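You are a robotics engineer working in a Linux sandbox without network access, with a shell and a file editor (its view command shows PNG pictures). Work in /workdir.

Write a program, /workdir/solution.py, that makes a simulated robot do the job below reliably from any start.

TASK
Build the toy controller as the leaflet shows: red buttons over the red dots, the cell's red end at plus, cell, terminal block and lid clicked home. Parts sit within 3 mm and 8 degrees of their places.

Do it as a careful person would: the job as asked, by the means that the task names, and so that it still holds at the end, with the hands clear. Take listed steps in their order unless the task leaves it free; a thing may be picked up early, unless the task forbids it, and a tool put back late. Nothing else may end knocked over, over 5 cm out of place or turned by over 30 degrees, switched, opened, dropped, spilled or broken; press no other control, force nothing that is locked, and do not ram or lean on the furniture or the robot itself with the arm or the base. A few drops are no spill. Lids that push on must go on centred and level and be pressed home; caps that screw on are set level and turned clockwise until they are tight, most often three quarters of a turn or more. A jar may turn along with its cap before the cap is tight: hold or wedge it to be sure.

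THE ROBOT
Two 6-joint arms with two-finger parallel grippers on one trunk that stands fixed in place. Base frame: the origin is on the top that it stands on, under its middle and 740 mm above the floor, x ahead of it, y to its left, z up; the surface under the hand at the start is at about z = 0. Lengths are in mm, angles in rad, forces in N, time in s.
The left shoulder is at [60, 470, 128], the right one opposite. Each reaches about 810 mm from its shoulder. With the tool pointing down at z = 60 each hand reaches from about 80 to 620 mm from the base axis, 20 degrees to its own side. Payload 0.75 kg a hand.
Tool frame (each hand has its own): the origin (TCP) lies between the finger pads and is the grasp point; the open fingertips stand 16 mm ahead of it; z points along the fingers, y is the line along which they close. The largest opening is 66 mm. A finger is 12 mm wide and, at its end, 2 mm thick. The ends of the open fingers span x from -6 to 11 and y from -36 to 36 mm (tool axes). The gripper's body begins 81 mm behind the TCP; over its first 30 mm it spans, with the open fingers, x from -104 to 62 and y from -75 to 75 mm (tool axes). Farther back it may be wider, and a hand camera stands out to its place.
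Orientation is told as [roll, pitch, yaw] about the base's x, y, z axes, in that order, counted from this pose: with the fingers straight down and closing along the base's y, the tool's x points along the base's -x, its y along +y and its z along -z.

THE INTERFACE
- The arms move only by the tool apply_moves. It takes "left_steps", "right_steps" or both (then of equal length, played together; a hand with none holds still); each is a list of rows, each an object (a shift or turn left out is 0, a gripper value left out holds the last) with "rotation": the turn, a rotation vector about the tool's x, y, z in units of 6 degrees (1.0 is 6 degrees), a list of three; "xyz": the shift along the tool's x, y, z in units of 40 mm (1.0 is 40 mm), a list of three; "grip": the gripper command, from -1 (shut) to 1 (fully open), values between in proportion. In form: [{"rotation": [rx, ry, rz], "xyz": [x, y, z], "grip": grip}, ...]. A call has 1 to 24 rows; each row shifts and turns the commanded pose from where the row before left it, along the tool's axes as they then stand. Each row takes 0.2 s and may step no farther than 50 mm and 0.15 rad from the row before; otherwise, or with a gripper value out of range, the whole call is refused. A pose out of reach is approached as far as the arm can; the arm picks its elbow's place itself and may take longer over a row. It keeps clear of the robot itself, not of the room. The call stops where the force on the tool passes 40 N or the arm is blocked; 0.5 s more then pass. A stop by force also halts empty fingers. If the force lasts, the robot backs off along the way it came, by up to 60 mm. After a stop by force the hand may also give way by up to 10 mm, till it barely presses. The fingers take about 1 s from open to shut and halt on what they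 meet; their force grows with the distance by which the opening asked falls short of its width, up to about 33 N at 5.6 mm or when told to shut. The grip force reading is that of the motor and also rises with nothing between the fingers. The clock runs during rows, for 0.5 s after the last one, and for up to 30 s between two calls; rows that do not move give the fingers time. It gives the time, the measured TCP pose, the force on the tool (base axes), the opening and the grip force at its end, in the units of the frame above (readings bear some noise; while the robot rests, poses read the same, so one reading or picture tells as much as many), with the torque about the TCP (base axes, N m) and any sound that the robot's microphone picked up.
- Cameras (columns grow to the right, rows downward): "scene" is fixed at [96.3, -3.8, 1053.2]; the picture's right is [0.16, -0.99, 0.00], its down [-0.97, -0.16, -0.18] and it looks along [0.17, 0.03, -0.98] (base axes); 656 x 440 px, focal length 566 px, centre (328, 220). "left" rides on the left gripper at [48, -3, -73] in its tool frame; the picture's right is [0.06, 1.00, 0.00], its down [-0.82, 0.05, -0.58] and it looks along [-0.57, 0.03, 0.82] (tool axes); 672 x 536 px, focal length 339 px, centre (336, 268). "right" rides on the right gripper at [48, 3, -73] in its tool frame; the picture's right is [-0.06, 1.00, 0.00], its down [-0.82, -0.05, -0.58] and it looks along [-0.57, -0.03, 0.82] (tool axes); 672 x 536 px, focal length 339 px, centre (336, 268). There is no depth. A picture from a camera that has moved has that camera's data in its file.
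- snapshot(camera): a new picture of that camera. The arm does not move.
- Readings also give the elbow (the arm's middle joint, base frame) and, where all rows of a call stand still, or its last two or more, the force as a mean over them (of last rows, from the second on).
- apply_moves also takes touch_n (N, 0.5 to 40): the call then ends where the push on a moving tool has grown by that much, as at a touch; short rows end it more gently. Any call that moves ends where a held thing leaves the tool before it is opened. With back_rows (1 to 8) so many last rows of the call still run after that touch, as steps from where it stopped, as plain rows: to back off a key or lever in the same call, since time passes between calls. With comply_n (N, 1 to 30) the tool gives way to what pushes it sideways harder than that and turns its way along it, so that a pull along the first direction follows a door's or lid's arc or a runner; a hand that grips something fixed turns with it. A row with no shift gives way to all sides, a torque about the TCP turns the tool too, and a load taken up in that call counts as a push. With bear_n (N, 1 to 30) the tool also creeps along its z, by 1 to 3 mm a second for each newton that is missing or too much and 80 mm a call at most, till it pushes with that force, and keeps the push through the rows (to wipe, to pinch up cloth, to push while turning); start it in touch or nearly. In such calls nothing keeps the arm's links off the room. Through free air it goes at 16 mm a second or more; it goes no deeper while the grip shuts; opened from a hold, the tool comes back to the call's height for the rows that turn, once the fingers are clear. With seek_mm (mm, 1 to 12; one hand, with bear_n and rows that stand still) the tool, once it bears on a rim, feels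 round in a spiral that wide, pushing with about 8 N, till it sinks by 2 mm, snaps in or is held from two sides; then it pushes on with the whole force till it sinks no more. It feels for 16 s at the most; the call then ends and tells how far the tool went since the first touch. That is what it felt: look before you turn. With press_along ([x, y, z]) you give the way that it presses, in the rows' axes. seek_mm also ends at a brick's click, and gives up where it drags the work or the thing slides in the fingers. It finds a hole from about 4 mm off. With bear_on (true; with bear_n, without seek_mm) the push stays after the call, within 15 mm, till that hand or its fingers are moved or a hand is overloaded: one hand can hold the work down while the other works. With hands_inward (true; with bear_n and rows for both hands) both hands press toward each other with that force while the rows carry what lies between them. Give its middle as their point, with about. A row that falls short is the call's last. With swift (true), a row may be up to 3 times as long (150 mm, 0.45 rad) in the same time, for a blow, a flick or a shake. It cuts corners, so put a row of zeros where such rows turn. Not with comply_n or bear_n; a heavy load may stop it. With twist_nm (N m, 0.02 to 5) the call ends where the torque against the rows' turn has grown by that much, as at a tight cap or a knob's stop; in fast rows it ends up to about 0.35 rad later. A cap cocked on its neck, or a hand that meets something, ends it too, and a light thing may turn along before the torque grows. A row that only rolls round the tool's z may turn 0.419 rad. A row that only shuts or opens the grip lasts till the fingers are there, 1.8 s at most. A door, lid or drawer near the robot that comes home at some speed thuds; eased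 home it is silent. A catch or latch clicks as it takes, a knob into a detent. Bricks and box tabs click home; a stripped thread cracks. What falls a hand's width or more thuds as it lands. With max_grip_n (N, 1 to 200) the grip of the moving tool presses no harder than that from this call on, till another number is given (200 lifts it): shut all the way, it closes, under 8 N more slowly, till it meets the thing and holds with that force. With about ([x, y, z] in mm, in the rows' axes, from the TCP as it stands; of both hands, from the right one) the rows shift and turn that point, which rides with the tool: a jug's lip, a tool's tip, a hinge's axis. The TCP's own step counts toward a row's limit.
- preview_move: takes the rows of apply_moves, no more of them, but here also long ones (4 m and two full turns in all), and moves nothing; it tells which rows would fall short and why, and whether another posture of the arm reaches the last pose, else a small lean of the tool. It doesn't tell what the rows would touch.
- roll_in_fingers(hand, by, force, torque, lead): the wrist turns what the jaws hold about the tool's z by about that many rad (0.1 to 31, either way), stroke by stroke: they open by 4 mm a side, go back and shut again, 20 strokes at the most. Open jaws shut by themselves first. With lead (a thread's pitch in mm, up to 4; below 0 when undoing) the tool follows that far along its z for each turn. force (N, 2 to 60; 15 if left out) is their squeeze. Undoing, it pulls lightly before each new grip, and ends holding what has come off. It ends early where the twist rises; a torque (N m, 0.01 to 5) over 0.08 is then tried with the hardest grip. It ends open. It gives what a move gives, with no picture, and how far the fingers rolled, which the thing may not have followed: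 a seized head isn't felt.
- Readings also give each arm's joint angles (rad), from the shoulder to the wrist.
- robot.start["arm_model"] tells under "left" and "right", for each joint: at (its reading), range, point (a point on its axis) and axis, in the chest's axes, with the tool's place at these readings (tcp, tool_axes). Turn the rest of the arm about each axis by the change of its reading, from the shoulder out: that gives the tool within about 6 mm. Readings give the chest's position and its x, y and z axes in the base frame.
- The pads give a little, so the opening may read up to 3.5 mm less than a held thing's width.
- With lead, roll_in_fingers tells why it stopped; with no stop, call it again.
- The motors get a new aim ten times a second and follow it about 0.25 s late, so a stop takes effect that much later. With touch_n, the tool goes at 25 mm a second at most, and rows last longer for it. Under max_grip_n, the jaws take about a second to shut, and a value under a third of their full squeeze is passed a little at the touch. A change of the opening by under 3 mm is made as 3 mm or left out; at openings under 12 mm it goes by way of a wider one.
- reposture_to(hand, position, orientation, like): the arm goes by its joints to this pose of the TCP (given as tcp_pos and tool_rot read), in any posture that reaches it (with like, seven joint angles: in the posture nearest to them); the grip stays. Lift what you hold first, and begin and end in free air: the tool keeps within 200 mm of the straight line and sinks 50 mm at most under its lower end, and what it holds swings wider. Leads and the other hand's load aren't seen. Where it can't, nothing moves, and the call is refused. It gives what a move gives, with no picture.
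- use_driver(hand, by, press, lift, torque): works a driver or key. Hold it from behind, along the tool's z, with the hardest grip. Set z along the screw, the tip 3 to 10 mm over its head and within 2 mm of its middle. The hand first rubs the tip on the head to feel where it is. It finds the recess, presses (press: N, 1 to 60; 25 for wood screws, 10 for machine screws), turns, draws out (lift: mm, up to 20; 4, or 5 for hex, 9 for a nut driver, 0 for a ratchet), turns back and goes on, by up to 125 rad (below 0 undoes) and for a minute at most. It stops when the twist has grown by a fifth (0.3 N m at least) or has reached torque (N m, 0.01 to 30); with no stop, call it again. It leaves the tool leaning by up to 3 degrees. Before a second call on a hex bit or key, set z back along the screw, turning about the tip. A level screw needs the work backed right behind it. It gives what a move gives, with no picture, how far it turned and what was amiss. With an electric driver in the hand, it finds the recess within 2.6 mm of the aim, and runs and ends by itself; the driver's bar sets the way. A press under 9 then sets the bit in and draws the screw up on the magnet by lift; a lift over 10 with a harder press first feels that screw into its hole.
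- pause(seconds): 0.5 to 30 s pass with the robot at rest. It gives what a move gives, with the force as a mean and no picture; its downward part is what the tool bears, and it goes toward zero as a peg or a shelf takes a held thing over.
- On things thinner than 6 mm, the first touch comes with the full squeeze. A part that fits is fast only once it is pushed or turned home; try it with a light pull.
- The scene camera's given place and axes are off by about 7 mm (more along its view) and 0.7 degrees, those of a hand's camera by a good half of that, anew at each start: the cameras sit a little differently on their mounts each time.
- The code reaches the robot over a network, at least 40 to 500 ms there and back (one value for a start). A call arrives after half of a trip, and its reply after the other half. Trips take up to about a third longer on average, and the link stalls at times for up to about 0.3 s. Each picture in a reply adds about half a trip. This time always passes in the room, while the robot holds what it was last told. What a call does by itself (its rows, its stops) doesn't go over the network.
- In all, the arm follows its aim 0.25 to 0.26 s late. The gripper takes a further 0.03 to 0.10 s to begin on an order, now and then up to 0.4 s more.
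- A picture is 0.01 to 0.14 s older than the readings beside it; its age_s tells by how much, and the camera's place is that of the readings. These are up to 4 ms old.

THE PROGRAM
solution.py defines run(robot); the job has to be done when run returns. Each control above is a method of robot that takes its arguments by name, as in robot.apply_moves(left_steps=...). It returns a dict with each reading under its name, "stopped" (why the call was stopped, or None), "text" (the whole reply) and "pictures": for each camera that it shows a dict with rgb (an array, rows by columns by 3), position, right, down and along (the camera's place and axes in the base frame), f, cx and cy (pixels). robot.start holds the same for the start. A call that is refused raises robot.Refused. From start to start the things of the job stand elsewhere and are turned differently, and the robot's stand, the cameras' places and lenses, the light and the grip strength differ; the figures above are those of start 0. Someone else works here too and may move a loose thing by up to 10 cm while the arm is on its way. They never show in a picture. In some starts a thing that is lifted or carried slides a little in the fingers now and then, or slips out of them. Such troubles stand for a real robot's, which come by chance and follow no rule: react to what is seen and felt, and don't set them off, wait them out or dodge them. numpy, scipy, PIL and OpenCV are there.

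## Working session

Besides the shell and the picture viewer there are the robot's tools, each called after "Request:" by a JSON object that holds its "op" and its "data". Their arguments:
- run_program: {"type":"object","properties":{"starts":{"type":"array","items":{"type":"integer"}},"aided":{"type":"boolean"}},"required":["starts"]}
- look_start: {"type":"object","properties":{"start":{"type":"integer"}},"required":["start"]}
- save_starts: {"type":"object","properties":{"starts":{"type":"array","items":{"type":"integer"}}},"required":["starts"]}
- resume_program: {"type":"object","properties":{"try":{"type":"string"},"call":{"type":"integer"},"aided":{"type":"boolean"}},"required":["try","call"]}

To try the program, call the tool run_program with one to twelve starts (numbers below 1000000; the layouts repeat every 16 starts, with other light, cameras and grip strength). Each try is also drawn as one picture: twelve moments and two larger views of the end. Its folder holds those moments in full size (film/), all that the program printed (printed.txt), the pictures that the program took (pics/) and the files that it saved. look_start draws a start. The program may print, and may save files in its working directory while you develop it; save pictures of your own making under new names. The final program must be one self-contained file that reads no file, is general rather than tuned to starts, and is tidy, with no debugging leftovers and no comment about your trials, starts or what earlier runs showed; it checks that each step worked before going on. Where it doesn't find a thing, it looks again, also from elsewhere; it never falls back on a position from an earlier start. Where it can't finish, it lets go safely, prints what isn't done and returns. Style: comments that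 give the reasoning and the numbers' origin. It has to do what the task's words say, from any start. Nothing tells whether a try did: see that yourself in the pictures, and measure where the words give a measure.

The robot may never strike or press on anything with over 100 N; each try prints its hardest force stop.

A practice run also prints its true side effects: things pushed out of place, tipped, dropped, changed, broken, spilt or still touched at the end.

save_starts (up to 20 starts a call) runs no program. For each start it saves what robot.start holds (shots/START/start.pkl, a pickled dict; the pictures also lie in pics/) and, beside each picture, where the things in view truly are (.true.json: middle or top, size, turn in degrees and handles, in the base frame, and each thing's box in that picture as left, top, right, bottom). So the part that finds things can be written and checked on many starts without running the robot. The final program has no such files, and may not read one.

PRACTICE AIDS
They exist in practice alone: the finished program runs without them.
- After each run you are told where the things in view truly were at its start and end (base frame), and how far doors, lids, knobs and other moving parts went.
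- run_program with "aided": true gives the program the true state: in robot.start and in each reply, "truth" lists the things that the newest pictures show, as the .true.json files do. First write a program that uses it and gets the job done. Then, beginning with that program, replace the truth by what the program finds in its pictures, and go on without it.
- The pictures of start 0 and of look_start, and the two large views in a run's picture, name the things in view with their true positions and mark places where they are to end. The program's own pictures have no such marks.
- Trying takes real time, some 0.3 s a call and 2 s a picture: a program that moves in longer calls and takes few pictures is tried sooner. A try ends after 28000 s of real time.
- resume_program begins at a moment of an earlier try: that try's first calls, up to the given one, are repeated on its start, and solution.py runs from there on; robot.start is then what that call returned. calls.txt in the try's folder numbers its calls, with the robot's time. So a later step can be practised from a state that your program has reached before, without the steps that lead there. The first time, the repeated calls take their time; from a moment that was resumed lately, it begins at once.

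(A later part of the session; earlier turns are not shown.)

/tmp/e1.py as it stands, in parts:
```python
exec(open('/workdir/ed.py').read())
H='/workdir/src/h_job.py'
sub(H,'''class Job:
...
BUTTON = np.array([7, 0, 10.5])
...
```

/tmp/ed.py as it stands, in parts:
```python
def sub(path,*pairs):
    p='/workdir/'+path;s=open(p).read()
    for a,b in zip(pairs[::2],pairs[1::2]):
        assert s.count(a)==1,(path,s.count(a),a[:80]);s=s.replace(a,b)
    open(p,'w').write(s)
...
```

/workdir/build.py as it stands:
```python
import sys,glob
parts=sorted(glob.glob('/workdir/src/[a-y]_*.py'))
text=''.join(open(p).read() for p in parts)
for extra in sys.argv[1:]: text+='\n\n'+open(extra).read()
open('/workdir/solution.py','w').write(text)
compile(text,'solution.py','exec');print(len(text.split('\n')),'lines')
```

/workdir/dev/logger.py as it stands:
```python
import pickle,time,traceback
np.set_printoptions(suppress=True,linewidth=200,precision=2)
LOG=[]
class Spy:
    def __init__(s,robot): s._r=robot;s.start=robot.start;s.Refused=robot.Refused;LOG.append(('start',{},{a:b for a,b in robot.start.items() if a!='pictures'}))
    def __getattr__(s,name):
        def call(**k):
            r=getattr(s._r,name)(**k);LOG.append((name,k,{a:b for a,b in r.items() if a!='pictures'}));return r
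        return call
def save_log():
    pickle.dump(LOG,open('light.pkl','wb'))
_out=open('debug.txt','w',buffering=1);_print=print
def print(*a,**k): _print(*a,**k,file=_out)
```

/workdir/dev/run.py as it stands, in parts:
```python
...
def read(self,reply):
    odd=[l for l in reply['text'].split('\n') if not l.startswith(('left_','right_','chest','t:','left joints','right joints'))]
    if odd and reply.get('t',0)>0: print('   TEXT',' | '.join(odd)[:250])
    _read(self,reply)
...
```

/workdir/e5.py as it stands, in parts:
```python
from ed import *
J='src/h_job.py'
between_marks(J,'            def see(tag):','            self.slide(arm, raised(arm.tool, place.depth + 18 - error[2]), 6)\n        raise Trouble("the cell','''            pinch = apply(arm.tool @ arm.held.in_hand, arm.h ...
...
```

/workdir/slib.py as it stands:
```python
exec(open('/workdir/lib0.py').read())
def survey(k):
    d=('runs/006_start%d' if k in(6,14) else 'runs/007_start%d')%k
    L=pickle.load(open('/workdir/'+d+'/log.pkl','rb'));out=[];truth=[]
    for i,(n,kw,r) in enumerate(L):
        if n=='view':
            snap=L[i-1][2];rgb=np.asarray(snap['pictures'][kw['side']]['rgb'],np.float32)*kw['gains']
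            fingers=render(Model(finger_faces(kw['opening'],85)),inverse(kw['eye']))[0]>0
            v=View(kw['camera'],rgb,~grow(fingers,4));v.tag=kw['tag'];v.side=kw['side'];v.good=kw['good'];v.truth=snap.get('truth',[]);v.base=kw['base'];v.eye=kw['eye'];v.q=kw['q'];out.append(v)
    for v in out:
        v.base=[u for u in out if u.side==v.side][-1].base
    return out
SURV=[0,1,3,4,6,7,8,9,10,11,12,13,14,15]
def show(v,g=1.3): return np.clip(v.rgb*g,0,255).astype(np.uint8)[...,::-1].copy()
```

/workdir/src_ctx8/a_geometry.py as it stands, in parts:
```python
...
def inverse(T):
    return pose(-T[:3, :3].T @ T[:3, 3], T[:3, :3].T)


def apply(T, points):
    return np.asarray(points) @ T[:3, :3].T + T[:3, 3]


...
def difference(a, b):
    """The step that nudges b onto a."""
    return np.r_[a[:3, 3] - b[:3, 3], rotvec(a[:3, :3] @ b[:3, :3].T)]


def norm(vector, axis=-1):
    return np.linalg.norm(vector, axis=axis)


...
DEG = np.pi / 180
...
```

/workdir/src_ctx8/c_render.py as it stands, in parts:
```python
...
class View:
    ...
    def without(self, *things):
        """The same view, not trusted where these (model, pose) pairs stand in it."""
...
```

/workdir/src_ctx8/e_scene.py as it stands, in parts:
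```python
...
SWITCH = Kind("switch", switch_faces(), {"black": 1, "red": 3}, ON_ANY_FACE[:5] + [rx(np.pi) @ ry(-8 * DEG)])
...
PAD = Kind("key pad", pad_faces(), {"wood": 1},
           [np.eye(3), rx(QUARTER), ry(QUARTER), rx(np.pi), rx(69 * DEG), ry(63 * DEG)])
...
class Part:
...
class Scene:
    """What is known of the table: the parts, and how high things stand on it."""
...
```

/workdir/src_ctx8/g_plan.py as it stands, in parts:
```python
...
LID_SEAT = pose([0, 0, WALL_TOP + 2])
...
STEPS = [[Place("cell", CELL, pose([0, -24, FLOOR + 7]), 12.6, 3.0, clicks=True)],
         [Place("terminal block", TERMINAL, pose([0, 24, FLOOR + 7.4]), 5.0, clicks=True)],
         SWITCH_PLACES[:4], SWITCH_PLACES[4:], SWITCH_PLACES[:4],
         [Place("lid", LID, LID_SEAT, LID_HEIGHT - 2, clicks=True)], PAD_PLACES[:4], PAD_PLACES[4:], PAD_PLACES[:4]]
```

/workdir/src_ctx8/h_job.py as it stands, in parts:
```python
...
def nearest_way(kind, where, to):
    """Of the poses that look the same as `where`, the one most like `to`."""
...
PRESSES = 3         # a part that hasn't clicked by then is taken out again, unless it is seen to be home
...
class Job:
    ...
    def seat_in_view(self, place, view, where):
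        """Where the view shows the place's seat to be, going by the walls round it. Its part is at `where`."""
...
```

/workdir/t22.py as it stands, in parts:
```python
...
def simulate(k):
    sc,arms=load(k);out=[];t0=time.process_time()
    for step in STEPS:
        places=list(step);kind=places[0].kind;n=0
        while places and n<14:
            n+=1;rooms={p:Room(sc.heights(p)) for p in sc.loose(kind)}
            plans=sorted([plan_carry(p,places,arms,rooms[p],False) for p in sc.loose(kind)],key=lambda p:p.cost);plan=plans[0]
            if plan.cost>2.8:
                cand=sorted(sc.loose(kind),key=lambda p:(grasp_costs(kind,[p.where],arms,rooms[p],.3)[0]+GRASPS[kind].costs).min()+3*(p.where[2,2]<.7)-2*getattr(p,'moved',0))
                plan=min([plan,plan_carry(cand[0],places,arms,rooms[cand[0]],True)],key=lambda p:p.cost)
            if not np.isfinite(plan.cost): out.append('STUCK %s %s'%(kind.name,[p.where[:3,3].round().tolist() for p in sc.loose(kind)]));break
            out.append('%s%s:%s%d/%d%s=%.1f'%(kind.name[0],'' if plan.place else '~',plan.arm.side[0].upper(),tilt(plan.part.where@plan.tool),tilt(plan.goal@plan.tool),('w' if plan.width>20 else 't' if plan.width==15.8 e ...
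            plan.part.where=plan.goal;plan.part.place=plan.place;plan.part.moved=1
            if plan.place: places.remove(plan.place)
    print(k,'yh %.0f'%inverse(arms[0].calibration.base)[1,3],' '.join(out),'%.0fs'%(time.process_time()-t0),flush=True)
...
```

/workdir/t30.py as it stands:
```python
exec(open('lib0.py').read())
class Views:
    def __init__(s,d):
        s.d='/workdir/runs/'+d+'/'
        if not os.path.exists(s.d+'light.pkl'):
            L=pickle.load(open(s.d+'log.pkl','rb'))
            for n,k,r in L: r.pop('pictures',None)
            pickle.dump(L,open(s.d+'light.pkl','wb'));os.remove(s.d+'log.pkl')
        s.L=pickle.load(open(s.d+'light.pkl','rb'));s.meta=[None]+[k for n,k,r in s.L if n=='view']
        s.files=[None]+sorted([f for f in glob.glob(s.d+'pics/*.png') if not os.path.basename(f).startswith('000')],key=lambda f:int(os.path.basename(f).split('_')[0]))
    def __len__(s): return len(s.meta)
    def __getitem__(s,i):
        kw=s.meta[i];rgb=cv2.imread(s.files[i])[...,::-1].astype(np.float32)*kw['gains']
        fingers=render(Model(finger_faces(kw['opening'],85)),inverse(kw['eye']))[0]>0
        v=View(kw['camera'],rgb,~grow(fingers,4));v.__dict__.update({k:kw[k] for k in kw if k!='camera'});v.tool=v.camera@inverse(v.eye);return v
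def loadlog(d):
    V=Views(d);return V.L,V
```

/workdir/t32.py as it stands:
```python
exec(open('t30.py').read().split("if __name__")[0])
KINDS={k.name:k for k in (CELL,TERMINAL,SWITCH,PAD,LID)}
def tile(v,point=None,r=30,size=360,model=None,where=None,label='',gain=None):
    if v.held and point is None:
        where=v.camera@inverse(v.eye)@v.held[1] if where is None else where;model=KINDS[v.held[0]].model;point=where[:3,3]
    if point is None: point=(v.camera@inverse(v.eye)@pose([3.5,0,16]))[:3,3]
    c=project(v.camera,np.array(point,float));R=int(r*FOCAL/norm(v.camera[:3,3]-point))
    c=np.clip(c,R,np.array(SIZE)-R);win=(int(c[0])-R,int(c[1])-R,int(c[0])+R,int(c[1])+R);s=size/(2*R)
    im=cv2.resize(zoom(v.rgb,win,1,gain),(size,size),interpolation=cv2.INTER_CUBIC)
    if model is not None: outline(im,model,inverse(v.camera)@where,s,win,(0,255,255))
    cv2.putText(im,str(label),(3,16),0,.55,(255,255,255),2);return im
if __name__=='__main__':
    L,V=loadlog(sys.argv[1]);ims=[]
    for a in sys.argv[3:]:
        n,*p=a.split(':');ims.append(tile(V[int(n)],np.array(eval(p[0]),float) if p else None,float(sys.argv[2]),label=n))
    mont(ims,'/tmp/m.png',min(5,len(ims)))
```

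```bash
cd /workdir && export OMP_NUM_THREADS=1 OPENBLAS_NUM_THREADS=1; sed -i "s#'/workdir/src#'src#g" /tmp/e1.py && python3 /tmp/e1.py && python3 build.py dev/logger.py dev/run.py && cat > t60.py <<'E'
exec(open('tl.py').read())
import re
def note(*a): pass
class J(Job):
    def __init__(s): s.scene=Scene();s.lid=LID_SEAT
ALL={p.name:(p,st) for st in STEPS for p in st}
for run in sys.argv[1:]:
    L,V=loadlog(run);looks=[];cases=[]
    for l in open('runs/%s/debug.txt'%run):
        m=re.match(r'   look #(\d+)',l)
        if m: looks.append(int(m[1]))
        m=re.match(r'RESULT (cell|terminal block|lid|\w+ switch 1|\w+ key pad 1)',l)
        if m and (m[1],looks[-2],looks[-1]) not in cases: cases.append((m[1],looks[-2],looks[-1]))
    j=J()
    for name,a,b in cases[:9]:
        step=ALL[name][1]
        for p in step:
            if not any(q.place is p for q in j.scene.parts): q=Part(p.kind,p.seat);q.place=p;j.scene.parts.append(q)
        parts=[q for q in j.scene.parts if q.place in step];views=[V[a],V[b]];out=[]
        for q in parts:
            p,q.place=q.place,None
            others=[(o.kind.model,o.where) for o in parts if o is not q]
            w,s,m=j.see_fitted(q,p,views,others);e=difference(nearest_way(q.kind,w,s),s)
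            s2=''
            if q.kind is SWITCH:
                rev=[v.shows_colour('red',apply(w,BUTTON*[-1,1,1])) for v in views];s2='REV' if any(rev) else ''
            q.place=p;out.append('%.1f %.1f %.0f m%.2f%s'%(norm(e[:2]),e[2],norm(e[3:])*57,m,s2))
        print(run,name,a,' | '.join(out))
E
python3 t60.py 020_start11 020_start7 020_start13 & python3 t60.py 020_start6 020_start12 020_start14 > /tmp/o2; wait; cat /tmp/o2
```

```text
2125 lines
020_start11 cell 29 1.5 1.4 4 m0.67
020_start11 cell 32 0.5 1.1 0 m0.92
020_start11 terminal block 52 0.4 0.0 3 m0.77
020_start11 left switch 1 83 0.2 -0.0 0 m0.85 | 0.5 0.5 0 m0.85 | 0.7 -0.0 0 m0.76 | 0.2 -0.4 0 m0.87
020_start11 left switch 1 113 0.3 -0.2 0 m0.83 | 0.7 1.0 0 m0.85 | 0.6 0.3 0 m0.77 | 0.4 -0.2 0 m0.88
020_start11 left switch 1 162 0.2 -0.2 0 m0.84 | 0.5 0.4 0 m0.83 | 0.5 -0.2 0 m0.79 | 0.1 -0.3 0 m0.86
020_start11 left switch 1 196 0.3 -0.1 0 m0.81 | 0.5 0.6 0 m0.82 | 0.5 0.0 0 m0.76 | 0.2 -0.4 0 m0.85
020_start7 cell 30 1.3 3.7 4 m0.84
020_start7 cell 33 0.2 0.7 1 m0.93
020_start7 terminal block 53 0.3 -0.2 3 m0.84
020_start7 left switch 1 81 0.5 -0.2 0 m0.81 | 0.6 0.1 0 m0.68 | 0.7 -0.1 0 m0.82 | 0.1 -0.2 0 m0.77
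020_start7 right switch 1 119 0.5 -0.5 0 m0.80 | 0.4 -0.3 0 m0.85 | 0.1 0.7 0 m0.70 | 0.4 -0.4 0 m0.85
020_start7 left switch 1 121 0.5 -0.4 0 m0.78 | 0.6 -0.3 0 m0.81 | 0.6 -0.1 0 m0.77 | 0.5 -0.5 0 m0.85
020_start7 lid 131 0.1 -0.7 1 m0.84
020_start7 left key pad 1 166 0.3 1.8 2 m0.91 | 1.2 -0.1 1 m0.97 | 0.8 0.1 0 m0.93 | 1.1 0.3 2 m0.96
020_start7 right key pad 1 203 0.6 -0.0 0 m0.96 | 0.8 -0.0 1 m0.95 | 0.3 1.1 1 m0.98 | 0.4 0.0 1 m0.97
020_start13 cell 26 0.3 3.3 1 m0.93
020_start13 cell 29 0.1 0.6 2 m0.94
020_start13 terminal block 69 0.3 -0.1 3 m0.83
020_start13 left switch 1 107 0.3 -0.3 0 m0.82 | 0.2 -0.2 0 m0.76 | 0.4 -0.6 0 m0.82 | 0.2 -0.3 0 m0.78
020_start13 right switch 1 147 0.3 -0.3 0 m0.83 | 0.4 -0.4 0 m0.70 | 0.2 -0.4 0 m0.84 | 0.1 -0.6 0 m0.82
020_start13 left switch 1 149 0.2 -0.4 0 m0.84 | 0.2 -0.4 0 m0.83 | 0.5 -0.4 0 m0.86 | 0.2 -0.3 0 m0.91
020_start13 lid 158 0.1 -0.7 0 m0.85
020_start13 left key pad 1 186 0.6 1.6 2 m0.95 | 0.8 -0.2 1 m0.97 | 1.0 0.1 1 m0.93 | 1.0 0.6 4 m0.95
020_start13 right key pad 1 233 1.0 0.0 0 m0.98 | 0.8 0.1 1 m0.97 | 0.4 0.5 1 m0.98 | 1.2 0.2 1 m0.98
020_start6 cell 28 0.0 2.7 1 m0.94
020_start6 cell 31 0.2 1.0 1 m0.91
020_start6 terminal block 45 0.4 0.2 3 m0.80
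020_start6 left switch 1 75 0.4 -0.2 0 m0.78 | 0.7 0.4 0 m0.70 | 0.8 -0.1 0 m0.78 | 0.3 -0.3 0 m0.73
020_start6 right switch 1 110 0.5 -0.7 0 m0.77 | 0.5 -0.4 0 m0.74 | 0.3 -0.7 0 m0.73 | 0.4 -0.7 0 m0.88
020_start6 left switch 1 112 0.4 -0.5 0 m0.86 | 0.5 -0.4 0 m0.82 | 0.4 -0.4 0 m0.81 | 0.2 -0.4 0 m0.80
020_start6 lid 121 0.1 -0.6 0 m0.84
020_start6 left key pad 1 154 0.2 2.0 0 m0.96 | 0.5 -0.5 1 m0.97 | 1.0 -0.1 2 m0.95 | 0.4 -0.2 1 m0.97
020_start6 right key pad 1 200 0.4 -0.1 1 m0.98 | 0.8 -0.1 1 m0.96 | 0.3 0.9 1 m0.98 | 0.5 -0.3 1 m0.97
020_start12 cell 32 0.1 2.4 1 m0.92
020_start12 cell 35 0.1 1.0 1 m0.93
020_start12 terminal block 57 0.1 -0.1 2 m0.80
020_start12 left switch 1 86 0.2 -0.3 0 m0.72 | 0.2 -0.1 0 m0.71 | 0.3 -0.3 0 m0.72 | 0.2 -0.5 0 m0.80
020_start12 right switch 1 133 0.2 -0.2 0 m0.81 | 0.3 -0.2 0 m0.67 | 0.5 -0.8 0 m0.78 | 0.7 -0.6 0 m0.76
020_start12 left switch 1 135 0.1 -0.3 0 m0.73 | 0.2 -0.3 0 m0.72 | 0.2 -0.5 0 m0.73 | 0.2 -0.8 0 m0.81
020_start12 lid 147 0.1 -0.4 0 m0.86
020_start12 left key pad 1 179 0.5 1.3 1 m0.97 | 0.4 0.1 1 m0.94 | 0.2 0.6 1 m0.96 | 0.4 0.4 4 m0.94
020_start12 right key pad 1 220 0.8 0.2 2 m0.94 | 0.4 0.1 1 m0.94 | 0.5 1.5 2 m0.97 | 0.8 0.1 2 m0.97
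020_start14 cell 31 0.3 2.2 2 m0.89
020_start14 cell 34 0.1 0.7 2 m0.95
020_start14 terminal block 53 0.2 -0.2 2 m0.85
020_start14 left switch 1 91 0.4 -0.3 0 m0.79 | 0.4 -0.3 0 m0.73 | 0.3 -0.6 0 m0.74 | 0.2 -0.4 0 m0.74
```

```bash
cd /workdir && export OMP_NUM_THREADS=1 OPENBLAS_NUM_THREADS=1; for r in 7 6 12 13; do grep "^RESULT.*pad\|^RESULT lid" runs/020_start$r/debug.txt | sed -E 's/ +/ /g; s/\[ /[/g; s/ \]/]/g;s/RESULT //' | cut -c1-70; echo; done | head -70; python3 t32.py 020_start6 60 '154:(-58,0,45)' '155:(-58,0,45)'
```

```text
lid [-0.06 -0.18 -0.55 -0.39 0.06 -0.3] 0.84 True
left key pad 1 [1.16 -0.03 0.47 0.02 -1.36 -0.32] 0.93 False
left key pad 4 [-0.72 0.03 0.59 -1.88 -0.5 -0.28] 0.96 False
left key pad 2 [-1.01 0.11 0.56 0.57 -0.32 -0.25] 0.97 False
left key pad 3 [-0.48 -0.27 0.52 0.42 0.32 -0.05] 0.93 False
right key pad 1 [0.11 -0.95 0.61 0.4 -0.23 0.12] 0.95 False
right key pad 2 [0.29 -0.91 0.77 0.15 -0.23 0.96] 0.95 False
right key pad 4 [0.02 -0.86 0.42 -0.58 -0.11 -0.21] 0.98 False
right key pad 3 [-0.21 0.12 0.45 0.3 0.4 0.24] 0.98 False
left key pad 1 [0.44 -0.45 0.55 0.25 0.14 -0.44] 0.95 False
left key pad 4 [-0.07 -0.89 0.39 -0.29 0.41 -0.33] 0.96 False
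left key pad 2 [-0.28 -0.85 1.07 1.81 -0.35 -0.62] 0.96 False
left key pad 3 [0.18 -1.26 0.59 0.57 0.8 -0.15] 0.99 False

lid [-0.09 -0.26 -0.49 -0.31 0.13 -0.21] 0.84 True
left key pad 1 [0.85 0.06 0.13 0.01 -0.32 0.06] 0.96 False
left key pad 4 [0.28 0.1 0.01 -0.58 -0.33 -0.15] 0.97 False
left key pad 2 [0.09 0.02 0.02 0.42 -1.05 -0.28] 0.97 False
left key pad 3 [0.62 -0.44 0.23 -1.26 1.73 0.54] 0.95 False
right key pad 1 [0.17 0.61 0.55 0.63 -0.83 0.29] 0.98 False
right key pad 4 [-0.03 0.09 0.15 -0.51 -0.44 -0.84] 0.97 False
right key pad 2 [0.44 0.73 0.66 0.43 -0.32 -1.11] 0.96 False
right key pad 3 [0.15 -0.08 0.46 -0.03 1. 0.22] 0.98 False
left key pad 1 [0.47 -0.41 0.56 0.01 -0.61 0.21] 0.96 False
left key pad 4 [0.11 0.56 0.46 -1.23 -0.32 0.04] 0.97 False
left key pad 2 [-0.16 0.38 0.78 0.47 -0.01 -0.17] 0.97 False
left key pad 3 [0.36 -0. 0.31 -0.11 1.73 0.42] 0.97 False

lid [-0.05 -0.1 -0.23 -0.11 -0.07 -0.08] 0.86 True
left key pad 4 [0.68 -0.41 0.64 -3.34 -0.49 -0.01] 0.94 False
left key pad 1 [0.72 -0.03 0.28 0.64 -1.83 1.29] 0.96 False
left key pad 2 [0.71 -0.37 0.45 1.18 -0.38 0.42] 0.95 False
left key pad 3 [0.81 -0.03 0.91 0.28 1.07 0.61] 0.96 False
right key pad 2 [0.24 -0.1 0.31 1.38 0.53 -0.16] 0.94 False
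right key pad 3 [-0.19 -0.41 0.26 0.25 2.33 0.88] 0.97 False
right key pad 1 [-0.1 -0.18 0.31 0.15 -1.93 0.63] 0.94 False
right key pad 4 [-0.1 -0.28 0.21 -2.1 0.17 0.4] 0.97 False
left key pad 4 [0.11 -0.26 0.53 -1.15 -0.16 0.17] 0.97 False
left key pad 1 [0.46 -0.16 0.66 0.23 -0.84 1.49] 0.95 False
left key pad 2 [0.15 -0.4 0.52 0.1 0.87 0.26] 0.95 False
left key pad 3 [0.23 -0.05 0.67 0.01 2.28 0.56] 0.99 False

lid [-0.04 -0.1 -0.57 -0.35 0.1 0.18] 0.85 True
left key pad 1 [0.72 -0.14 0.43 -0.78 0.56 -0.46] 0.97 False
left key pad 4 [0.53 -0.03 0.83 -3.51 -0.11 1.05] 0.95 False
left key pad 2 [0.36 0.12 0.52 1.99 0.02 -0.6] 0.97 False
left key pad 3 [0.7 0.01 0.57 0. 1.09 0.14] 0.93 False
right key pad 1 [0.38 -0.44 0.77 -0.1 -0.27 0.03] 0.98 False
right key pad 2 [0.27 -0.35 0.93 1.34 0.03 -0.36] 0.97 False
right key pad 4 [0.09 0.02 0.64 -0.89 -0.45 0.29] 0.98 False
right key pad 3 [-0.42 -0.1 0.53 0.57 0.53 0.43] 0.97 False
left key pad 1 [0.49 -0.55 0.7 0.27 -0.21 0.1] 0.96 False
left key pad 4 [0.29 -0.03 0.43 -0.42 0.26 1.1] 0.97 False
left key pad 2 [0.07 -0.3 0.82 0.18 -0.1 -0.28] 0.96 False
left key pad 3 [0.52 -0.13 0.69 0.36 0.8 0.17] 0.98 False
```

View /tmp/m.png

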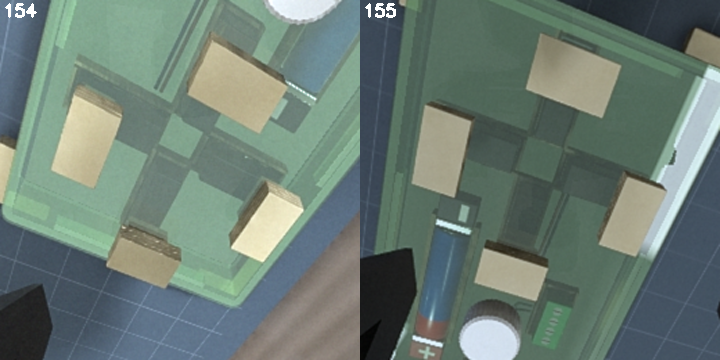

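```bash
cd /workdir && export OMP_NUM_THREADS=1 OPENBLAS_NUM_THREADS=1; cat > /tmp/e2.py <<'E'
exec(open('/workdir/ed.py').read())
H='src/h_job.py'
sub(H,'''        # Each view is first shifted onto the walls round the seat, so that the views agree there.
        seats = [self.seat_in_view(place, view, part.where) for view in views]
        seat, views = seats[-1], [view.without(*others) for view in views]
        for view, seen in zip(views, seats):
            view.camera = seat @ inverse(seen) @ view.camera
''','''        seats = [self.seat_in_view(place, view, part.where) for view in views]
        seat, views = seats[-1], [view.without(*others) for view in views]
        if part.kind is not PAD:        # its cap hides its collar; other seats show well enough to true up each view
            for view, seen in zip(views, seats):
                view.camera = seat @ inverse(seen) @ view.camera
''','''            high, askew = (place.depth / 2 + 1, 14 * DEG) if place.clicks and part.presses < PRESSES else (1.7, 8 * DEG)
''','''            high, askew = 2.5 if part.kind is PAD else 1.7, 8 * DEG
            if place.clicks and part.presses < PRESSES:
                high, askew = place.depth / 2 + 1, 14 * DEG
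''')
E
python3 /tmp/e2.py && python3 build.py dev/logger.py dev/run.py && (python3 t22.py 0 1 3 13 & python3 t22.py 14 4 15 > /tmp/o2; wait; cat /tmp/o2) | cut -c1-600
```

```text
2127 lines
Traceback (most recent call last):
  File "/workdir/t22.py", line 27, in <module>
    for k in sys.argv[1:]: simulate(int(k))
                           ~~~~~~~~^^^^^^^^
  File "/workdir/t22.py", line 17, in simulate
    plans=sorted([plan_carry(p,places,arms,rooms[p],False) for p in sc.loose(kind)],key=lambda p:p.cost);plan=plans[0]
                                                                                                              ~~~~~^^^
IndexError: list index out of range
Traceback (most recent call last):
  File "/workdir/t22.py", line 27, in <module>
    for k in sys.argv[1:]: simulate(int(k))
                           ~~~~~~~~^^^^^^^^
  File "/workdir/t22.py", line 17, in simulate
    plans=sorted([plan_carry(p,places,arms,rooms[p],False) for p in sc.loose(kind)],key=lambda p:p.cost);plan=plans[0]
                                                                                                              ~~~~~^^^
IndexError: list index out of range
```

```bash
cd /workdir && export OMP_NUM_THREADS=1 OPENBLAS_NUM_THREADS=1; sed -i 's/places=list(step);kind=places\[0\].kind/places=[p for p in step if not any(q.place is p for q in sc.parts)];kind=step[0].kind/' t22.py;  (python3 t22.py 0 1 13 & python3 t22.py 14 4 15 > /tmp/o2; wait; cat /tmp/o2) | cut -c1-600
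```

```text
0 yh 22 c:L1/0=2.0 t~:L41/50w=4.5 t:L0/0=0.7 s:L1/0=0.7 s:L0/0=0.7 s:L1/0=0.7 s:L1/0=0.7 s:L1/0=0.9 s:L1/0=0.9 s:L1/0=1.3 s~:L40/50w=5.0 s:L10/10=1.2 l:L0/0w=0.8 k:R10/10w=0.7 k:R9/10=0.8 k:R20/20=1.0 k:R20/20w=1.2 k:R1/0=0.4 k:R1/0=0.5 k:R0/0w=0.5 k:R0/0w=0.6 12s
1 yh -88 c:L9/10=3.3 t~:L10/10w=7.7 t~:R50/40w=5.1 t:R0/0=0.8 s:L0/0=0.7 s:L0/0=0.8 s:L1/0=0.9 s:L10/10=1.1 s:R10/10=1.2 s:L20/20=2.2 s~:L30/30=3.9 s:R0/0=0.8 s~:L38/50=3.8 s:R0/0=0.9 l:R1/0w=0.8 k:R0/0=0.4 k:R0/0w=0.5 k:R1/0=0.5 k:R0/0=0.5 k:R0/0=0.5 k:R1/0=0.5 k:R1/0w=0.5 k:R0/0=0.7 21s
13 yh -37 c:L1/0=2.2 t~:L50/40w=4.4 t:L10/10=1.0 s:L0/0=0.7 s:L0/0=0.7 s:L0/0=0.7 s:L1/0=0.8 s:L10/10=1.4 s:R10/10=2.1 s:L20/20=2.3 s~:L38/50=3.9 s:R0/0=1.0 l:R11/10w=0.8 k:R0/0w=0.5 k:R0/0=0.6 k:R10/10=0.6 k:R10/10w=0.8 k:R1/0=0.4 k:R0/0w=0.5 k:R0/0=0.9 k~:R0/0=10.8 k~:R40/50w=8.0 k:R50/40w=3.4 19s
14 yh -35 c:L1/0=2.4 t~:L0/0=6.6 t~:L40/50w=4.5 t:L10/10=1.0 s:L0/0=0.7 s:L0/0=0.7 s:L1/0=0.7 s:L0/0=0.8 s:L9/10=1.4 s:L8/20=2.2 s~:L30/30=7.3 s~:L40/50=3.9 s:R0/0=0.9 s~:L0/0w=8.4 s~:L40/50w=5.0 s:R0/0=0.9 l:R10/10w=0.9 k:R0/0w=0.5 k:R0/0=0.6 k:R10/10=0.7 k:R9/10w=0.8 k:R0/0=0.4 k:R0/0=0.7 k~:R40/50w=8.5 k:R50/40w=3.2 k~:R40/40!=12.6 k:R50/40w=3.4 33s
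4 yh 14 c:L3/0=2.2 t~:L1/0=6.4 t~:L40/50w=4.2 t:L0/0=0.8 s:L0/0=0.7 s:L0/0=0.7 s:L1/0=0.7 s:L0/0=0.8 s:R0/0=0.7 s:L0/0=1.0 s:L1/0=1.3 s~:L0/0t=7.3 s~:L40/50w=4.8 s:L10/10=1.4 l:R21/20w=1.3 k:R10/10w=0.7 k:R10/10=0.9 k:R20/20=1.1 k:R21/20w=1.3 k:R0/0=0.4 k:R0/0=0.5 k:R0/0=0.8 k:R0/0=0.9 21s
15 yh -35 c:L0/0=2.4 t~:L1/0=6.7 t~:L40/50w=4.5 t:L10/10=1.0 s:L1/0=0.7 s:L0/0=0.7 s:L1/0=0.8 s:L0/0=0.8 s:L10/10=1.3 s:L20/20=2.7 s:L20/20=3.0 s~:R20/20w=3.1 s:R0/0=0.6 l:R11/10w=0.9 k:R0/0w=0.5 k:R0/0=0.6 k:R10/10=0.7 k:R10/10w=0.8 k:R0/0=0.4 k:R0/0=0.5 k:R0/0=0.6 k:R0/0=0.7 21s
```

Request:
{"op": "run_program", "data": {"starts": [14,11,1,0,3,4,15,9], "aided": true}}

```text
start 14: the program ran to its end; ended at 1671 s after 809 calls; force stops 0; side effects: none; picture: runs/021_start14/film.png
truly, at the start (base frame, mm): large micro switch middle [274.0, 273.0, 20.0], turned 119.0 degrees; large micro switch middle [210.0, 125.0, 20.0], turned 70.0 degrees; large micro switch middle [189.0, 205.0, 14.0], turned -179.0 degrees; large micro switch middle [308.0, 255.0, 20.0], turned -85.0 degrees; large micro switch middle [516.0, 153.0, 5.0], turned 78.0 degrees; large micro switch middle [348.0, 238.0, 20.0], turned -96.0 degrees; large micro switch middle [483.0, 241.0, 20.0], turned 3.0 degrees; large micro switch middle [528.0, 75.0, 14.0], turned -67.0 degrees; wooden key pad middle [380.0, -330.0, 21.0], turned 152.0 degrees; wooden key pad middle [452.0, -300.0, 21.0], turned -134.0 degrees; wooden key pad middle [433.0, -241.0, 21.0], turned 62.0 degrees; wooden key pad middle [302.0, -220.0, 21.0], turned -147.0 degrees; wooden key pad middle [271.0, -307.0, 21.0], turned -32.0 degrees; wooden key pad middle [406.0, -372.0, 21.0], turned 156.0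 degrees; wooden key pad middle [325.0, -310.0, 18.0], turned -138.0 degrees; wooden key pad middle [408.0, -287.0, 21.0], turned 34.0 degrees
truly, at the end (base frame, mm): large micro switch middle [283.0, -2.0, 23.0], turned -90.0 degrees; large micro switch middle [283.0, -117.0, 23.0], turned -90.0 degrees; large micro switch middle [306.0, 22.0, 23.0], turned 0.0 degrees; large micro switch middle [307.0, -95.0, 23.0], turned 0.0 degrees; large micro switch middle [283.0, 45.0, 23.0], turned 90.0 degrees; large micro switch middle [261.0, 21.0, 23.0], turned 180.0 degrees; large micro switch middle [261.0, -95.0, 23.0], turned 180.0 degrees; wooden key pad middle [314.0, 21.0, 43.0], turned 90.0 degrees; wooden key pad middle [253.0, 22.0, 43.0], turned -90.0 degrees; wooden key pad middle [284.0, -9.0, 43.0], turned 180.0 degrees; wooden key pad middle [253.0, -95.0, 43.0], turned 90.0 degrees; wooden key pad middle [314.0, -95.0, 43.0], turned 90.0 degrees; wooden key pad middle [283.0, -125.0, 43.0], turned -180.0 degrees; wooden key pad middle [284.0, -65.0, 43.0], turned 180.0 degrees; wooden key pad middle [284.0, 51.0, 43.0], turned 0.0 degrees; rechargeable cell middle [260.0, -37.0, 21.0], turned -90.0 degrees
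wall 2597 cpu 442 troubles 1 rss 477

start 11: the program ran to its end; ended at 1567 s after 729 calls; force stops 0; side effects: none; picture: runs/021_start11/film.png
truly, at the start (base frame, mm): large micro switch middle [226.0, 368.0, 9.0], turned 4.0 degrees; large micro switch middle [172.0, 213.0, 9.0], turned -129.0 degrees; large micro switch middle [214.0, 157.0, 20.0], turned 17.0 degrees; large micro switch middle [180.0, 378.0, 9.0], turned 155.0 degrees; large micro switch middle [484.0, 304.0, 20.0], turned 3.0 degrees; large micro switch middle [373.0, 208.0, 20.0], turned 123.0 degrees; large micro switch middle [496.0, 273.0, 20.0], turned -25.0 degrees; large micro switch middle [489.0, 216.0, 20.0], turned 162.0 degrees; wooden key pad middle [284.0, -258.0, 21.0], turned -160.0 degrees; wooden key pad middle [489.0, -154.0, 21.0], turned 54.0 degrees; wooden key pad middle [442.0, -198.0, 21.0], turned 150.0 degrees; wooden key pad middle [296.0, -197.0, 21.0], turned 86.0 degrees; wooden key pad middle [436.0, -307.0, 21.0], turned 130.0 degrees; wooden key pad middle [367.0, -363.0, 10.0], turned 129.0 degrees; wooden key pad middle [401.0, -196.0, 21.0], turned 60.0 degrees; wooden key pad middle [366.0, -247.0, 21.0], turned 175.0 degrees
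truly, at the end (base frame, mm): large micro switch middle [260.0, -43.0, 23.0], turned -180.0 degrees; large micro switch middle [260.0, 73.0, 23.0], turned -180.0 degrees; large micro switch middle [306.0, -43.0, 23.0], turned 1.0 degrees; large micro switch middle [306.0, 73.0, 23.0], turned 0.0 degrees; large micro switch middle [283.0, -20.0, 23.0], turned 90.0 degrees; large micro switch middle [283.0, 50.0, 23.0], turned -90.0 degrees; large micro switch middle [283.0, 96.0, 23.0], turned 90.0 degrees; wooden key pad middle [313.0, -43.0, 43.0], turned -90.0 degrees; wooden key pad middle [284.0, 103.0, 43.0], turned 180.0 degrees; wooden key pad middle [313.0, 73.0, 43.0], turned 90.0 degrees; wooden key pad middle [278.0, 90.0, 50.0], turned -1.0 degrees; wooden key pad middle [253.0, 73.0, 43.0], turned 90.0 degrees; wooden key pad middle [252.0, -43.0, 43.0], turned 90.0 degrees; wooden key pad middle [283.0, 44.0, 43.0], turned 0.0 degrees; wooden key pad middle [282.0, -73.0, 43.0], turned 180.0 degrees; rechargeable cell middle [259.0, 15.0, 21.0], turned -89.0 degrees
wall 2409 cpu 426 troubles 1 rss 464

start 1: the program ran to its end; ended at 1439 s after 669 calls; force stops 0; side effects: none; picture: runs/021_start1/film.png
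truly, at the start (base frame, mm): large micro switch middle [279.0, 199.0, 20.0], turned 132.0 degrees; large micro switch middle [164.0, 162.0, 9.0], turned -41.0 degrees; large micro switch middle [208.0, 67.0, 20.0], turned 77.0 degrees; large micro switch middle [308.0, 270.0, 9.0], turned -88.0 degrees; large micro switch middle [320.0, 97.0, 20.0], turned 136.0 degrees; large micro switch middle [522.0, 62.0, 5.0], turned -98.0 degrees; large micro switch middle [428.0, 213.0, 20.0], turned 137.0 degrees; large micro switch middle [321.0, 48.0, 20.0], turned -101.0 degrees; wooden key pad middle [345.0, -312.0, 21.0], turned -43.0 degrees; wooden key pad middle [417.0, -245.0, 21.0], turned -179.0 degrees; wooden key pad middle [427.0, -378.0, 21.0], turned 169.0 degrees; wooden key pad middle [450.0, -336.0, 21.0], turned -174.0 degrees; wooden key pad middle [297.0, -238.0, 21.0], turned 24.0 degrees; wooden key pad middle [303.0, -412.0, 21.0], turned 83.0 degrees; wooden key pad middle [256.0, -335.0, 21.0], turned 122.0 degrees; wooden key pad middle [318.0, -350.0, 21.0], turned -46.0 degrees
truly, at the end (base frame, mm): large micro switch middle [305.0, -27.0, 23.0], turned 0.0 degrees; large micro switch middle [282.0, -120.0, 23.0], turned 90.0 degrees; large micro switch middle [260.0, -143.0, 23.0], turned -180.0 degrees; large micro switch middle [259.0, -27.0, 23.0], turned -180.0 degrees; large micro switch middle [282.0, -167.0, 23.0], turned -90.0 degrees; large micro switch middle [282.0, -4.0, 23.0], turned 90.0 degrees; large micro switch middle [305.0, -143.0, 23.0], turned 0.0 degrees; wooden key pad middle [313.0, -143.0, 43.0], turned 90.0 degrees; wooden key pad middle [282.0, -57.0, 43.0], turned -179.0 degrees; wooden key pad middle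 [282.0, 3.0, 43.0], turned -180.0 degrees; wooden key pad middle [252.0, -28.0, 43.0], turned -89.0 degrees; wooden key pad middle [312.0, -27.0, 43.0], turned 90.0 degrees; wooden key pad middle [283.0, -173.0, 43.0], turned 1.0 degrees; wooden key pad middle [253.0, -144.0, 43.0], turned 91.0 degrees; wooden key pad middle [283.0, -114.0, 43.0], turned 0.0 degrees; rechargeable cell middle [258.0, -85.0, 21.0], turned -90.0 degrees
wall 2121 cpu 303 troubles 1 rss 491

start 0: the program ran to its end; ended at 1073 s after 566 calls; force stops 0; side effects: none; picture: runs/021_start0/film.png
truly, at the start (base frame, mm): large micro switch middle [303.0, 322.0, 20.0], turned 154.0 degrees; large micro switch middle [169.0, 199.0, 9.0], turned -59.0 degrees; large micro switch middle [208.0, 250.0, 20.0], turned -80.0 degrees; large micro switch middle [313.0, 376.0, 5.0], turned 166.0 degrees; large micro switch middle [355.0, 312.0, 20.0], turned 177.0 degrees; large micro switch middle [336.0, 147.0, 20.0], turned 100.0 degrees; large micro switch middle [463.0, 216.0, 20.0], turned -5.0 degrees; large micro switch middle [374.0, 269.0, 20.0], turned -96.0 degrees; wooden key pad middle [268.0, -150.0, 21.0], turned -90.0 degrees; wooden key pad middle [290.0, -192.0, 21.0], turned -69.0 degrees; wooden key pad middle [453.0, -174.0, 21.0], turned 14.0 degrees; wooden key pad middle [431.0, -204.0, 21.0], turned -166.0 degrees; wooden key pad middle [399.0, -307.0, 21.0], turned 167.0 degrees; wooden key pad middle [362.0, -153.0, 21.0], turned -145.0 degrees; wooden key pad middle [375.0, -242.0, 21.0], turned 147.0 degrees; rechargeable cell middle [348.0, 211.0, 18.0], turned 20.0 degrees
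truly, at the end (base frame, mm): large micro switch middle [306.0, -44.0, 23.0], turned 0.0 degrees; large micro switch middle [283.0, -20.0, 23.0], turned 90.0 degrees; large micro switch middle [259.0, -43.0, 23.0], turned 179.0 degrees; large micro switch middle [283.0, -67.0, 23.0], turned -90.0 degrees; large micro switch middle [259.0, 72.0, 23.0], turned 180.0 degrees; large micro switch middle [283.0, 96.0, 23.0], turned 90.0 degrees; large micro switch middle [305.0, 73.0, 23.0], turned -1.0 degrees; large micro switch middle [282.0, 50.0, 23.0], turned -91.0 degrees; wooden key pad middle [282.0, 102.0, 43.0], turned 180.0 degrees; wooden key pad middle [253.0, -44.0, 43.0], turned -90.0 degrees; wooden key pad middle [313.0, -43.0, 43.0], turned 90.0 degrees; wooden key pad middle [283.0, -13.0, 43.0], turned 0.0 degrees; wooden key pad middle [282.0, 42.0, 43.0], turned 0.0 degrees; wooden key pad middle [312.0, 72.0, 43.0], turned 90.0 degrees; wooden key pad middle [282.0, -74.0, 43.0], turned 180.0 degrees; wooden key pad middle [252.0, 72.0, 43.0], turned 90.0 degrees
wall 1605 cpu 178 troubles 0 rss 458

start 3: the program ran to its end; ended at 1527 s after 783 calls; force stops 0; side effects: none; picture: runs/021_start3/film.png
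truly, at the start (base frame, mm): large micro switch middle [189.0, 220.0, 9.0], turned -65.0 degrees; large micro switch middle [220.0, 168.0, 20.0], turned 97.0 degrees; large micro switch middle [151.0, 83.0, 9.0], turned 163.0 degrees; large micro switch middle [220.0, 275.0, 9.0], turned -60.0 degrees; large micro switch middle [325.0, 113.0, 20.0], turned -105.0 degrees; large micro switch middle [390.0, 152.0, 20.0], turned -53.0 degrees; large micro switch middle [487.0, 46.0, 20.0], turned -118.0 degrees; large micro switch middle [486.0, 209.0, 20.0], turned 75.0 degrees; wooden key pad middle [268.0, -250.0, 21.0], turned -90.0 degrees; wooden key pad middle [472.0, -247.0, 21.0], turned 28.0 degrees; wooden key pad middle [465.0, -333.0, 21.0], turned 21.0 degrees; wooden key pad middle [434.0, -395.0, 21.0], turned -114.0 degrees; wooden key pad middle [316.0, -305.0, 21.0], turned -144.0 degrees; wooden key pad middle [455.0, -288.0, 21.0], turned 124.0 degrees; wooden key pad middle [376.0, -332.0, 21.0], turned -116.0 degrees; wooden key pad middle [349.0, -409.0, 21.0], turned 127.0 degrees
truly, at the end (base frame, mm): large micro switch middle [284.0, -168.0, 23.0], turned -90.0 degrees; large micro switch middle [307.0, -145.0, 23.0], turned 0.0 degrees; large micro switch middle [284.0, -52.0, 23.0], turned -90.0 degrees; large micro switch middle [284.0, -122.0, 23.0], turned 90.0 degrees; large micro switch middle [307.0, -29.0, 23.0], turned 0.0 degrees; large micro switch middle [261.0, -29.0, 23.0], turned -179.0 degrees; large micro switch middle [261.0, -145.0, 23.0], turned -180.0 degrees; large micro switch middle [284.0, -6.0, 23.0], turned 90.0 degrees; wooden key pad middle [284.0, -115.0, 43.0], turned 0.0 degrees; wooden key pad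 middle [314.0, -145.0, 43.0], turned -90.0 degrees; wooden key pad middle [284.0, -59.0, 43.0], turned 180.0 degrees; wooden key pad middle [314.0, -29.0, 43.0], turned -90.0 degrees; wooden key pad middle [283.0, -175.0, 43.0], turned 180.0 degrees; wooden key pad middle [254.0, -29.0, 43.0], turned -90.0 degrees; wooden key pad middle [284.0, 1.0, 43.0], turned 0.0 degrees; wooden key pad middle [254.0, -145.0, 43.0], turned -90.0 degrees
wall 2385 cpu 334 troubles 0 rss 488

start 4: the program ran to its end; ended at 1191 s after 626 calls; force stops 0; side effects: none; picture: runs/021_start4/film.png
truly, at the start (base frame, mm): large micro switch middle [215.0, 388.0, 9.0], turned -123.0 degrees; large micro switch middle [179.0, 172.0, 5.0], turned -83.0 degrees; large micro switch middle [166.0, 225.0, 9.0], turned -87.0 degrees; large micro switch middle [178.0, 336.0, 5.0], turned -124.0 degrees; large micro switch middle [405.0, 225.0, 20.0], turned -1.0 degrees; large micro switch middle [361.0, 169.0, 20.0], turned 177.0 degrees; large micro switch middle [439.0, 167.0, 20.0], turned 169.0 degrees; large micro switch middle [495.0, 161.0, 20.0], turned 0.0 degrees; wooden key pad middle [254.0, -227.0, 21.0], turned 180.0 degrees; wooden key pad middle [409.0, -183.0, 21.0], turned -74.0 degrees; wooden key pad middle [368.0, -217.0, 21.0], turned 60.0 degrees; wooden key pad middle [311.0, -239.0, 21.0], turned -59.0 degrees; wooden key pad middle [409.0, -333.0, 10.0], turned 158.0 degrees; rechargeable cell middle [296.0, 213.0, 18.0], turned -156.0 degrees; terminal block middle [487.0, 189.0, 17.0], turned 3.0 degrees; controller lid middle [459.0, -2.0, 22.0], turned -98.0 degrees
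truly, at the end (base frame, mm): large micro switch middle [284.0, -20.0, 23.0], turned 90.0 degrees; large micro switch middle [284.0, -67.0, 23.0], turned -90.0 degrees; large micro switch middle [261.0, -43.0, 23.0], turned 180.0 degrees; large micro switch middle [307.0, -43.0, 23.0], turned 1.0 degrees; large micro switch middle [307.0, 73.0, 23.0], turned 0.0 degrees; large micro switch middle [284.0, 96.0, 23.0], turned 90.0 degrees; large micro switch middle [261.0, 73.0, 23.0], turned -180.0 degrees; large micro switch middle [284.0, 50.0, 23.0], turned -90.0 degrees; wooden key pad middle [314.0, -43.0, 43.0], turned -89.0 degrees; wooden key pad middle [285.0, -74.0, 43.0], turned -179.0 degrees; wooden key pad middle [313.0, 73.0, 43.0], turned 90.0 degrees; wooden key pad middle [284.0, 43.0, 43.0], turned 1.0 degrees; wooden key pad middle [283.0, 102.0, 43.0], turned -179.0 degrees; wooden key pad middle [254.0, -44.0, 43.0], turned -89.0 degrees; wooden key pad middle [284.0, -14.0, 43.0], turned -180.0 degrees; wooden key pad middle [253.0, 72.0, 43.0], turned 90.0 degrees
wall 1787 cpu 225 troubles 1 rss 456

start 15: the program ran to its end; ended at 1350 s after 621 calls; force stops 0; side effects: none; picture: runs/021_start15/film.png
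truly, at the start (base frame, mm): large micro switch middle [207.0, 261.0, 20.0], turned 148.0 degrees; large micro switch middle [164.0, 133.0, 9.0], turned -27.0 degrees; large micro switch middle [217.0, 119.0, 20.0], turned -71.0 degrees; large micro switch middle [161.0, 298.0, 9.0], turned -1.0 degrees; large micro switch middle [409.0, 198.0, 20.0], turned 36.0 degrees; large micro switch middle [486.0, 154.0, 20.0], turned 122.0 degrees; large micro switch middle [488.0, 105.0, 20.0], turned -129.0 degrees; large micro switch middle [520.0, -65.0, 9.0], turned 88.0 degrees; wooden key pad middle [451.0, -286.0, 21.0], turned -170.0 degrees; wooden key pad middle [386.0, -209.0, 21.0], turned 87.0 degrees; wooden key pad middle [324.0, -321.0, 21.0], turned -79.0 degrees; wooden key pad middle [451.0, -229.0, 21.0], turned 23.0 degrees; wooden key pad middle [366.0, -265.0, 21.0], turned -93.0 degrees; wooden key pad middle [252.0, -372.0, 21.0], turned -127.0 degrees; wooden key pad middle [299.0, -278.0, 21.0], turned 85.0 degrees; wooden key pad middle [406.0, -300.0, 21.0], turned 1.0 degrees
truly, at the end (base frame, mm): large micro switch middle [307.0, 23.0, 23.0], turned 0.0 degrees; large micro switch middle [284.0, -117.0, 23.0], turned -90.0 degrees; large micro switch middle [261.0, 23.0, 23.0], turned -180.0 degrees; large micro switch middle [284.0, -70.0, 23.0], turned 90.0 degrees; large micro switch middle [284.0, 45.0, 23.0], turned 90.0 degrees; large micro switch middle [284.0, -1.0, 23.0], turned -90.0 degrees; large micro switch middle [261.0, -93.0, 23.0], turned 180.0 degrees; large micro switch middle [307.0, -93.0, 23.0], turned 0.0 degrees; wooden key pad middle [283.0, -8.0, 43.0], turned 180.0 degrees; wooden key pad middle [253.0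, 22.0, 43.0], turned 90.0 degrees; wooden key pad middle [253.0, -94.0, 43.0], turned -90.0 degrees; wooden key pad middle [284.0, -64.0, 43.0], turned 0.0 degrees; wooden key pad middle [314.0, 22.0, 43.0], turned 90.0 degrees; wooden key pad middle [313.0, -94.0, 43.0], turned -90.0 degrees; wooden key pad middle [284.0, -124.0, 43.0], turned 0.0 degrees; wooden key pad middle [284.0, 53.0, 43.0], turned 180.0 degrees
wall 2077 cpu 343 troubles 1 rss 486

start 9: the program ran to its end; ended at 1010 s after 546 calls; force stops 0; side effects: none; picture: runs/021_start9/film.png
truly, at the start (base frame, mm): large micro switch middle [209.0, 276.0, 20.0], turned 117.0 degrees; large micro switch middle [162.0, 219.0, 9.0], turned 19.0 degrees; large micro switch middle [216.0, 219.0, 20.0], turned -41.0 degrees; large micro switch middle [250.0, 334.0, 9.0], turned -88.0 degrees; large micro switch middle [485.0, 93.0, 20.0], turned 17.0 degrees; large micro switch middle [363.0, 110.0, 20.0], turned -7.0 degrees; large micro switch middle [491.0, 257.0, 20.0], turned 136.0 degrees; large micro switch middle [381.0, 250.0, 20.0], turned -36.0 degrees; wooden key pad middle [437.0, -195.0, 21.0], turned 130.0 degrees; wooden key pad middle [476.0, -240.0, 21.0], turned -68.0 degrees; wooden key pad middle [439.0, -296.0, 21.0], turned 111.0 degrees; wooden key pad middle [259.0, -306.0, 21.0], turned -2.0 degrees; wooden key pad middle [388.0, -339.0, 21.0], turned 146.0 degrees; wooden key pad middle [299.0, -250.0, 21.0], turned 52.0 degrees; wooden key pad middle [300.0, -314.0, 21.0], turned -72.0 degrees; wooden key pad middle [389.0, -271.0, 21.0], turned -146.0 degrees
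truly, at the end (base frame, mm): large micro switch middle [283.0, -115.0, 23.0], turned -90.0 degrees; large micro switch middle [283.0, -70.0, 23.0], turned 90.0 degrees; large micro switch middle [283.0, 0.0, 23.0], turned -90.0 degrees; large micro switch middle [260.0, -93.0, 23.0], turned 180.0 degrees; large micro switch middle [306.0, -92.0, 23.0], turned 0.0 degrees; large micro switch middle [260.0, 24.0, 23.0], turned -180.0 degrees; large micro switch middle [284.0, 46.0, 23.0], turned 90.0 degrees; large micro switch middle [306.0, 24.0, 23.0], turned 0.0 degrees; wooden key pad middle [283.0, -7.0, 43.0], turned 180.0 degrees; wooden key pad middle [253.0, 24.0, 43.0], turned 90.0 degrees; wooden key pad middle [313.0, 23.0, 43.0], turned -90.0 degrees; wooden key pad middle [283.0, -63.0, 43.0], turned 0.0 degrees; wooden key pad middle [313.0, -92.0, 43.0], turned -90.0 degrees; wooden key pad middle [283.0, -122.0, 43.0], turned 0.0 degrees; wooden key pad middle [253.0, -92.0, 43.0], turned -90.0 degrees; wooden key pad middle [283.0, 53.0, 43.0], turned 179.0 degrees
wall 1487 cpu 178 troubles 0 rss 483
```

```bash
cd /workdir; for r in 14 11 1 0 3 4 15 9; do echo "== $r: $(tail -2 runs/021_start$r/debug.txt | head -1)"; grep -v "^   look" runs/021_start$r/debug.txt | sed -E 's/ +/ /g; s/\[ /[/g; s/ \]/]/g' | cut -c1-150 | grep -B3 TROUB; done; echo; grep -n "RESULT.*pad" runs/021_start11/debug.txt | sed -E 's/ +/ /g' | cut -c1-110
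```

```text
== 14: The controller is built.
over 2 [1.64 1.04 -3.09]
over 3 [1.18 1.69 -1.48]
take switch [0.13 1.3 6.42]
TROUBLE the fingers don't get down beside the switch
== 11: Not done: right key pad 3.
held [0. -0.17 -0.19 0. -0. -0.] 0.75 0.75
fixture [-0.38 -0.07] 0.12
align 2 [-3. 1.16 8.01 0.34 0.93 -0.2] 3.28
TROUBLE something is in the way of the key pad
== 1: The controller is built.
opening 12.6 14 33.6
at grasp [-1.2 0. -0.1 0. -0.15 -0.] 0.33 0.92 1.93
 TEXT stopped in row 6 (left hand): the held thing left the tool; the commanded pose is now the measured one
TROUBLE the cell has left the fingers
== 0: The controller is built.
== 3: Not done: left key pad 4.
== 4: The controller is built.
down True [0.14 0.29 -0.02 0.25 -0.17 0.01] [1.4, -3.8, 8.2] 0
PLAN switch [-320.09 -103.98 5.19] [-0. 1. 0.] 0.62 left None 7.56 [0.31 0.48 -0.82] 665.5 27.8 9.95
 TEXT the left upper arm leant on something, up to 75 N | hardest press of base, trunk or arm so far: 74 N | stops so far: 1 | stopped in row 16 (left
TROUBLE the left arm stopped: stopped in row 16 (left hand): the arm was blocked (upper arm on something outside); the commanded pose is now the measu
== 15: The controller is built.
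held [0. -0.02 -0.65 0. 0. 0.] 0.99 1.03
fixture [-0.37 1.24] 0.11
align 1 [1.99 1.19 9.25 0.32 -0.72 0.11] 2.1
TROUBLE something is in the way of the switch
== 9: The controller is built.

550:RESULT left key pad 1 [ 0.41 0.17 0.42 0.23 -0.37 0.04] 0.97 False
553:RESULT left key pad 4 [-0.05 0.51 0.42 -0.22 -0.69 -0.27] 0.97 False
556:RESULT left key pad 2 [ 0.2 0.82 0.41 0.23 -1.42 -0.66] 0.96 False
559:RESULT left key pad 3 [-3.62 -2.39 -5.49 -2.45 15.2 1.57] 0.16 False
645:RESULT left key pad 1 [ 0.34 0.08 0.64 0.67 -0.64 0.39] 0.96 False
648:RESULT left key pad 4 [-0.5 0.13 0.55 -1.25 -0.24 -0.07] 0.96 False
651:RESULT left key pad 2 [-0.57 0.54 0.7 0.74 -1.31 -0.69] 0.96 False
654:RESULT left key pad 3 [-0.38 0.58 0.76 0.7 0.23 -0.57] 0.87 False
```

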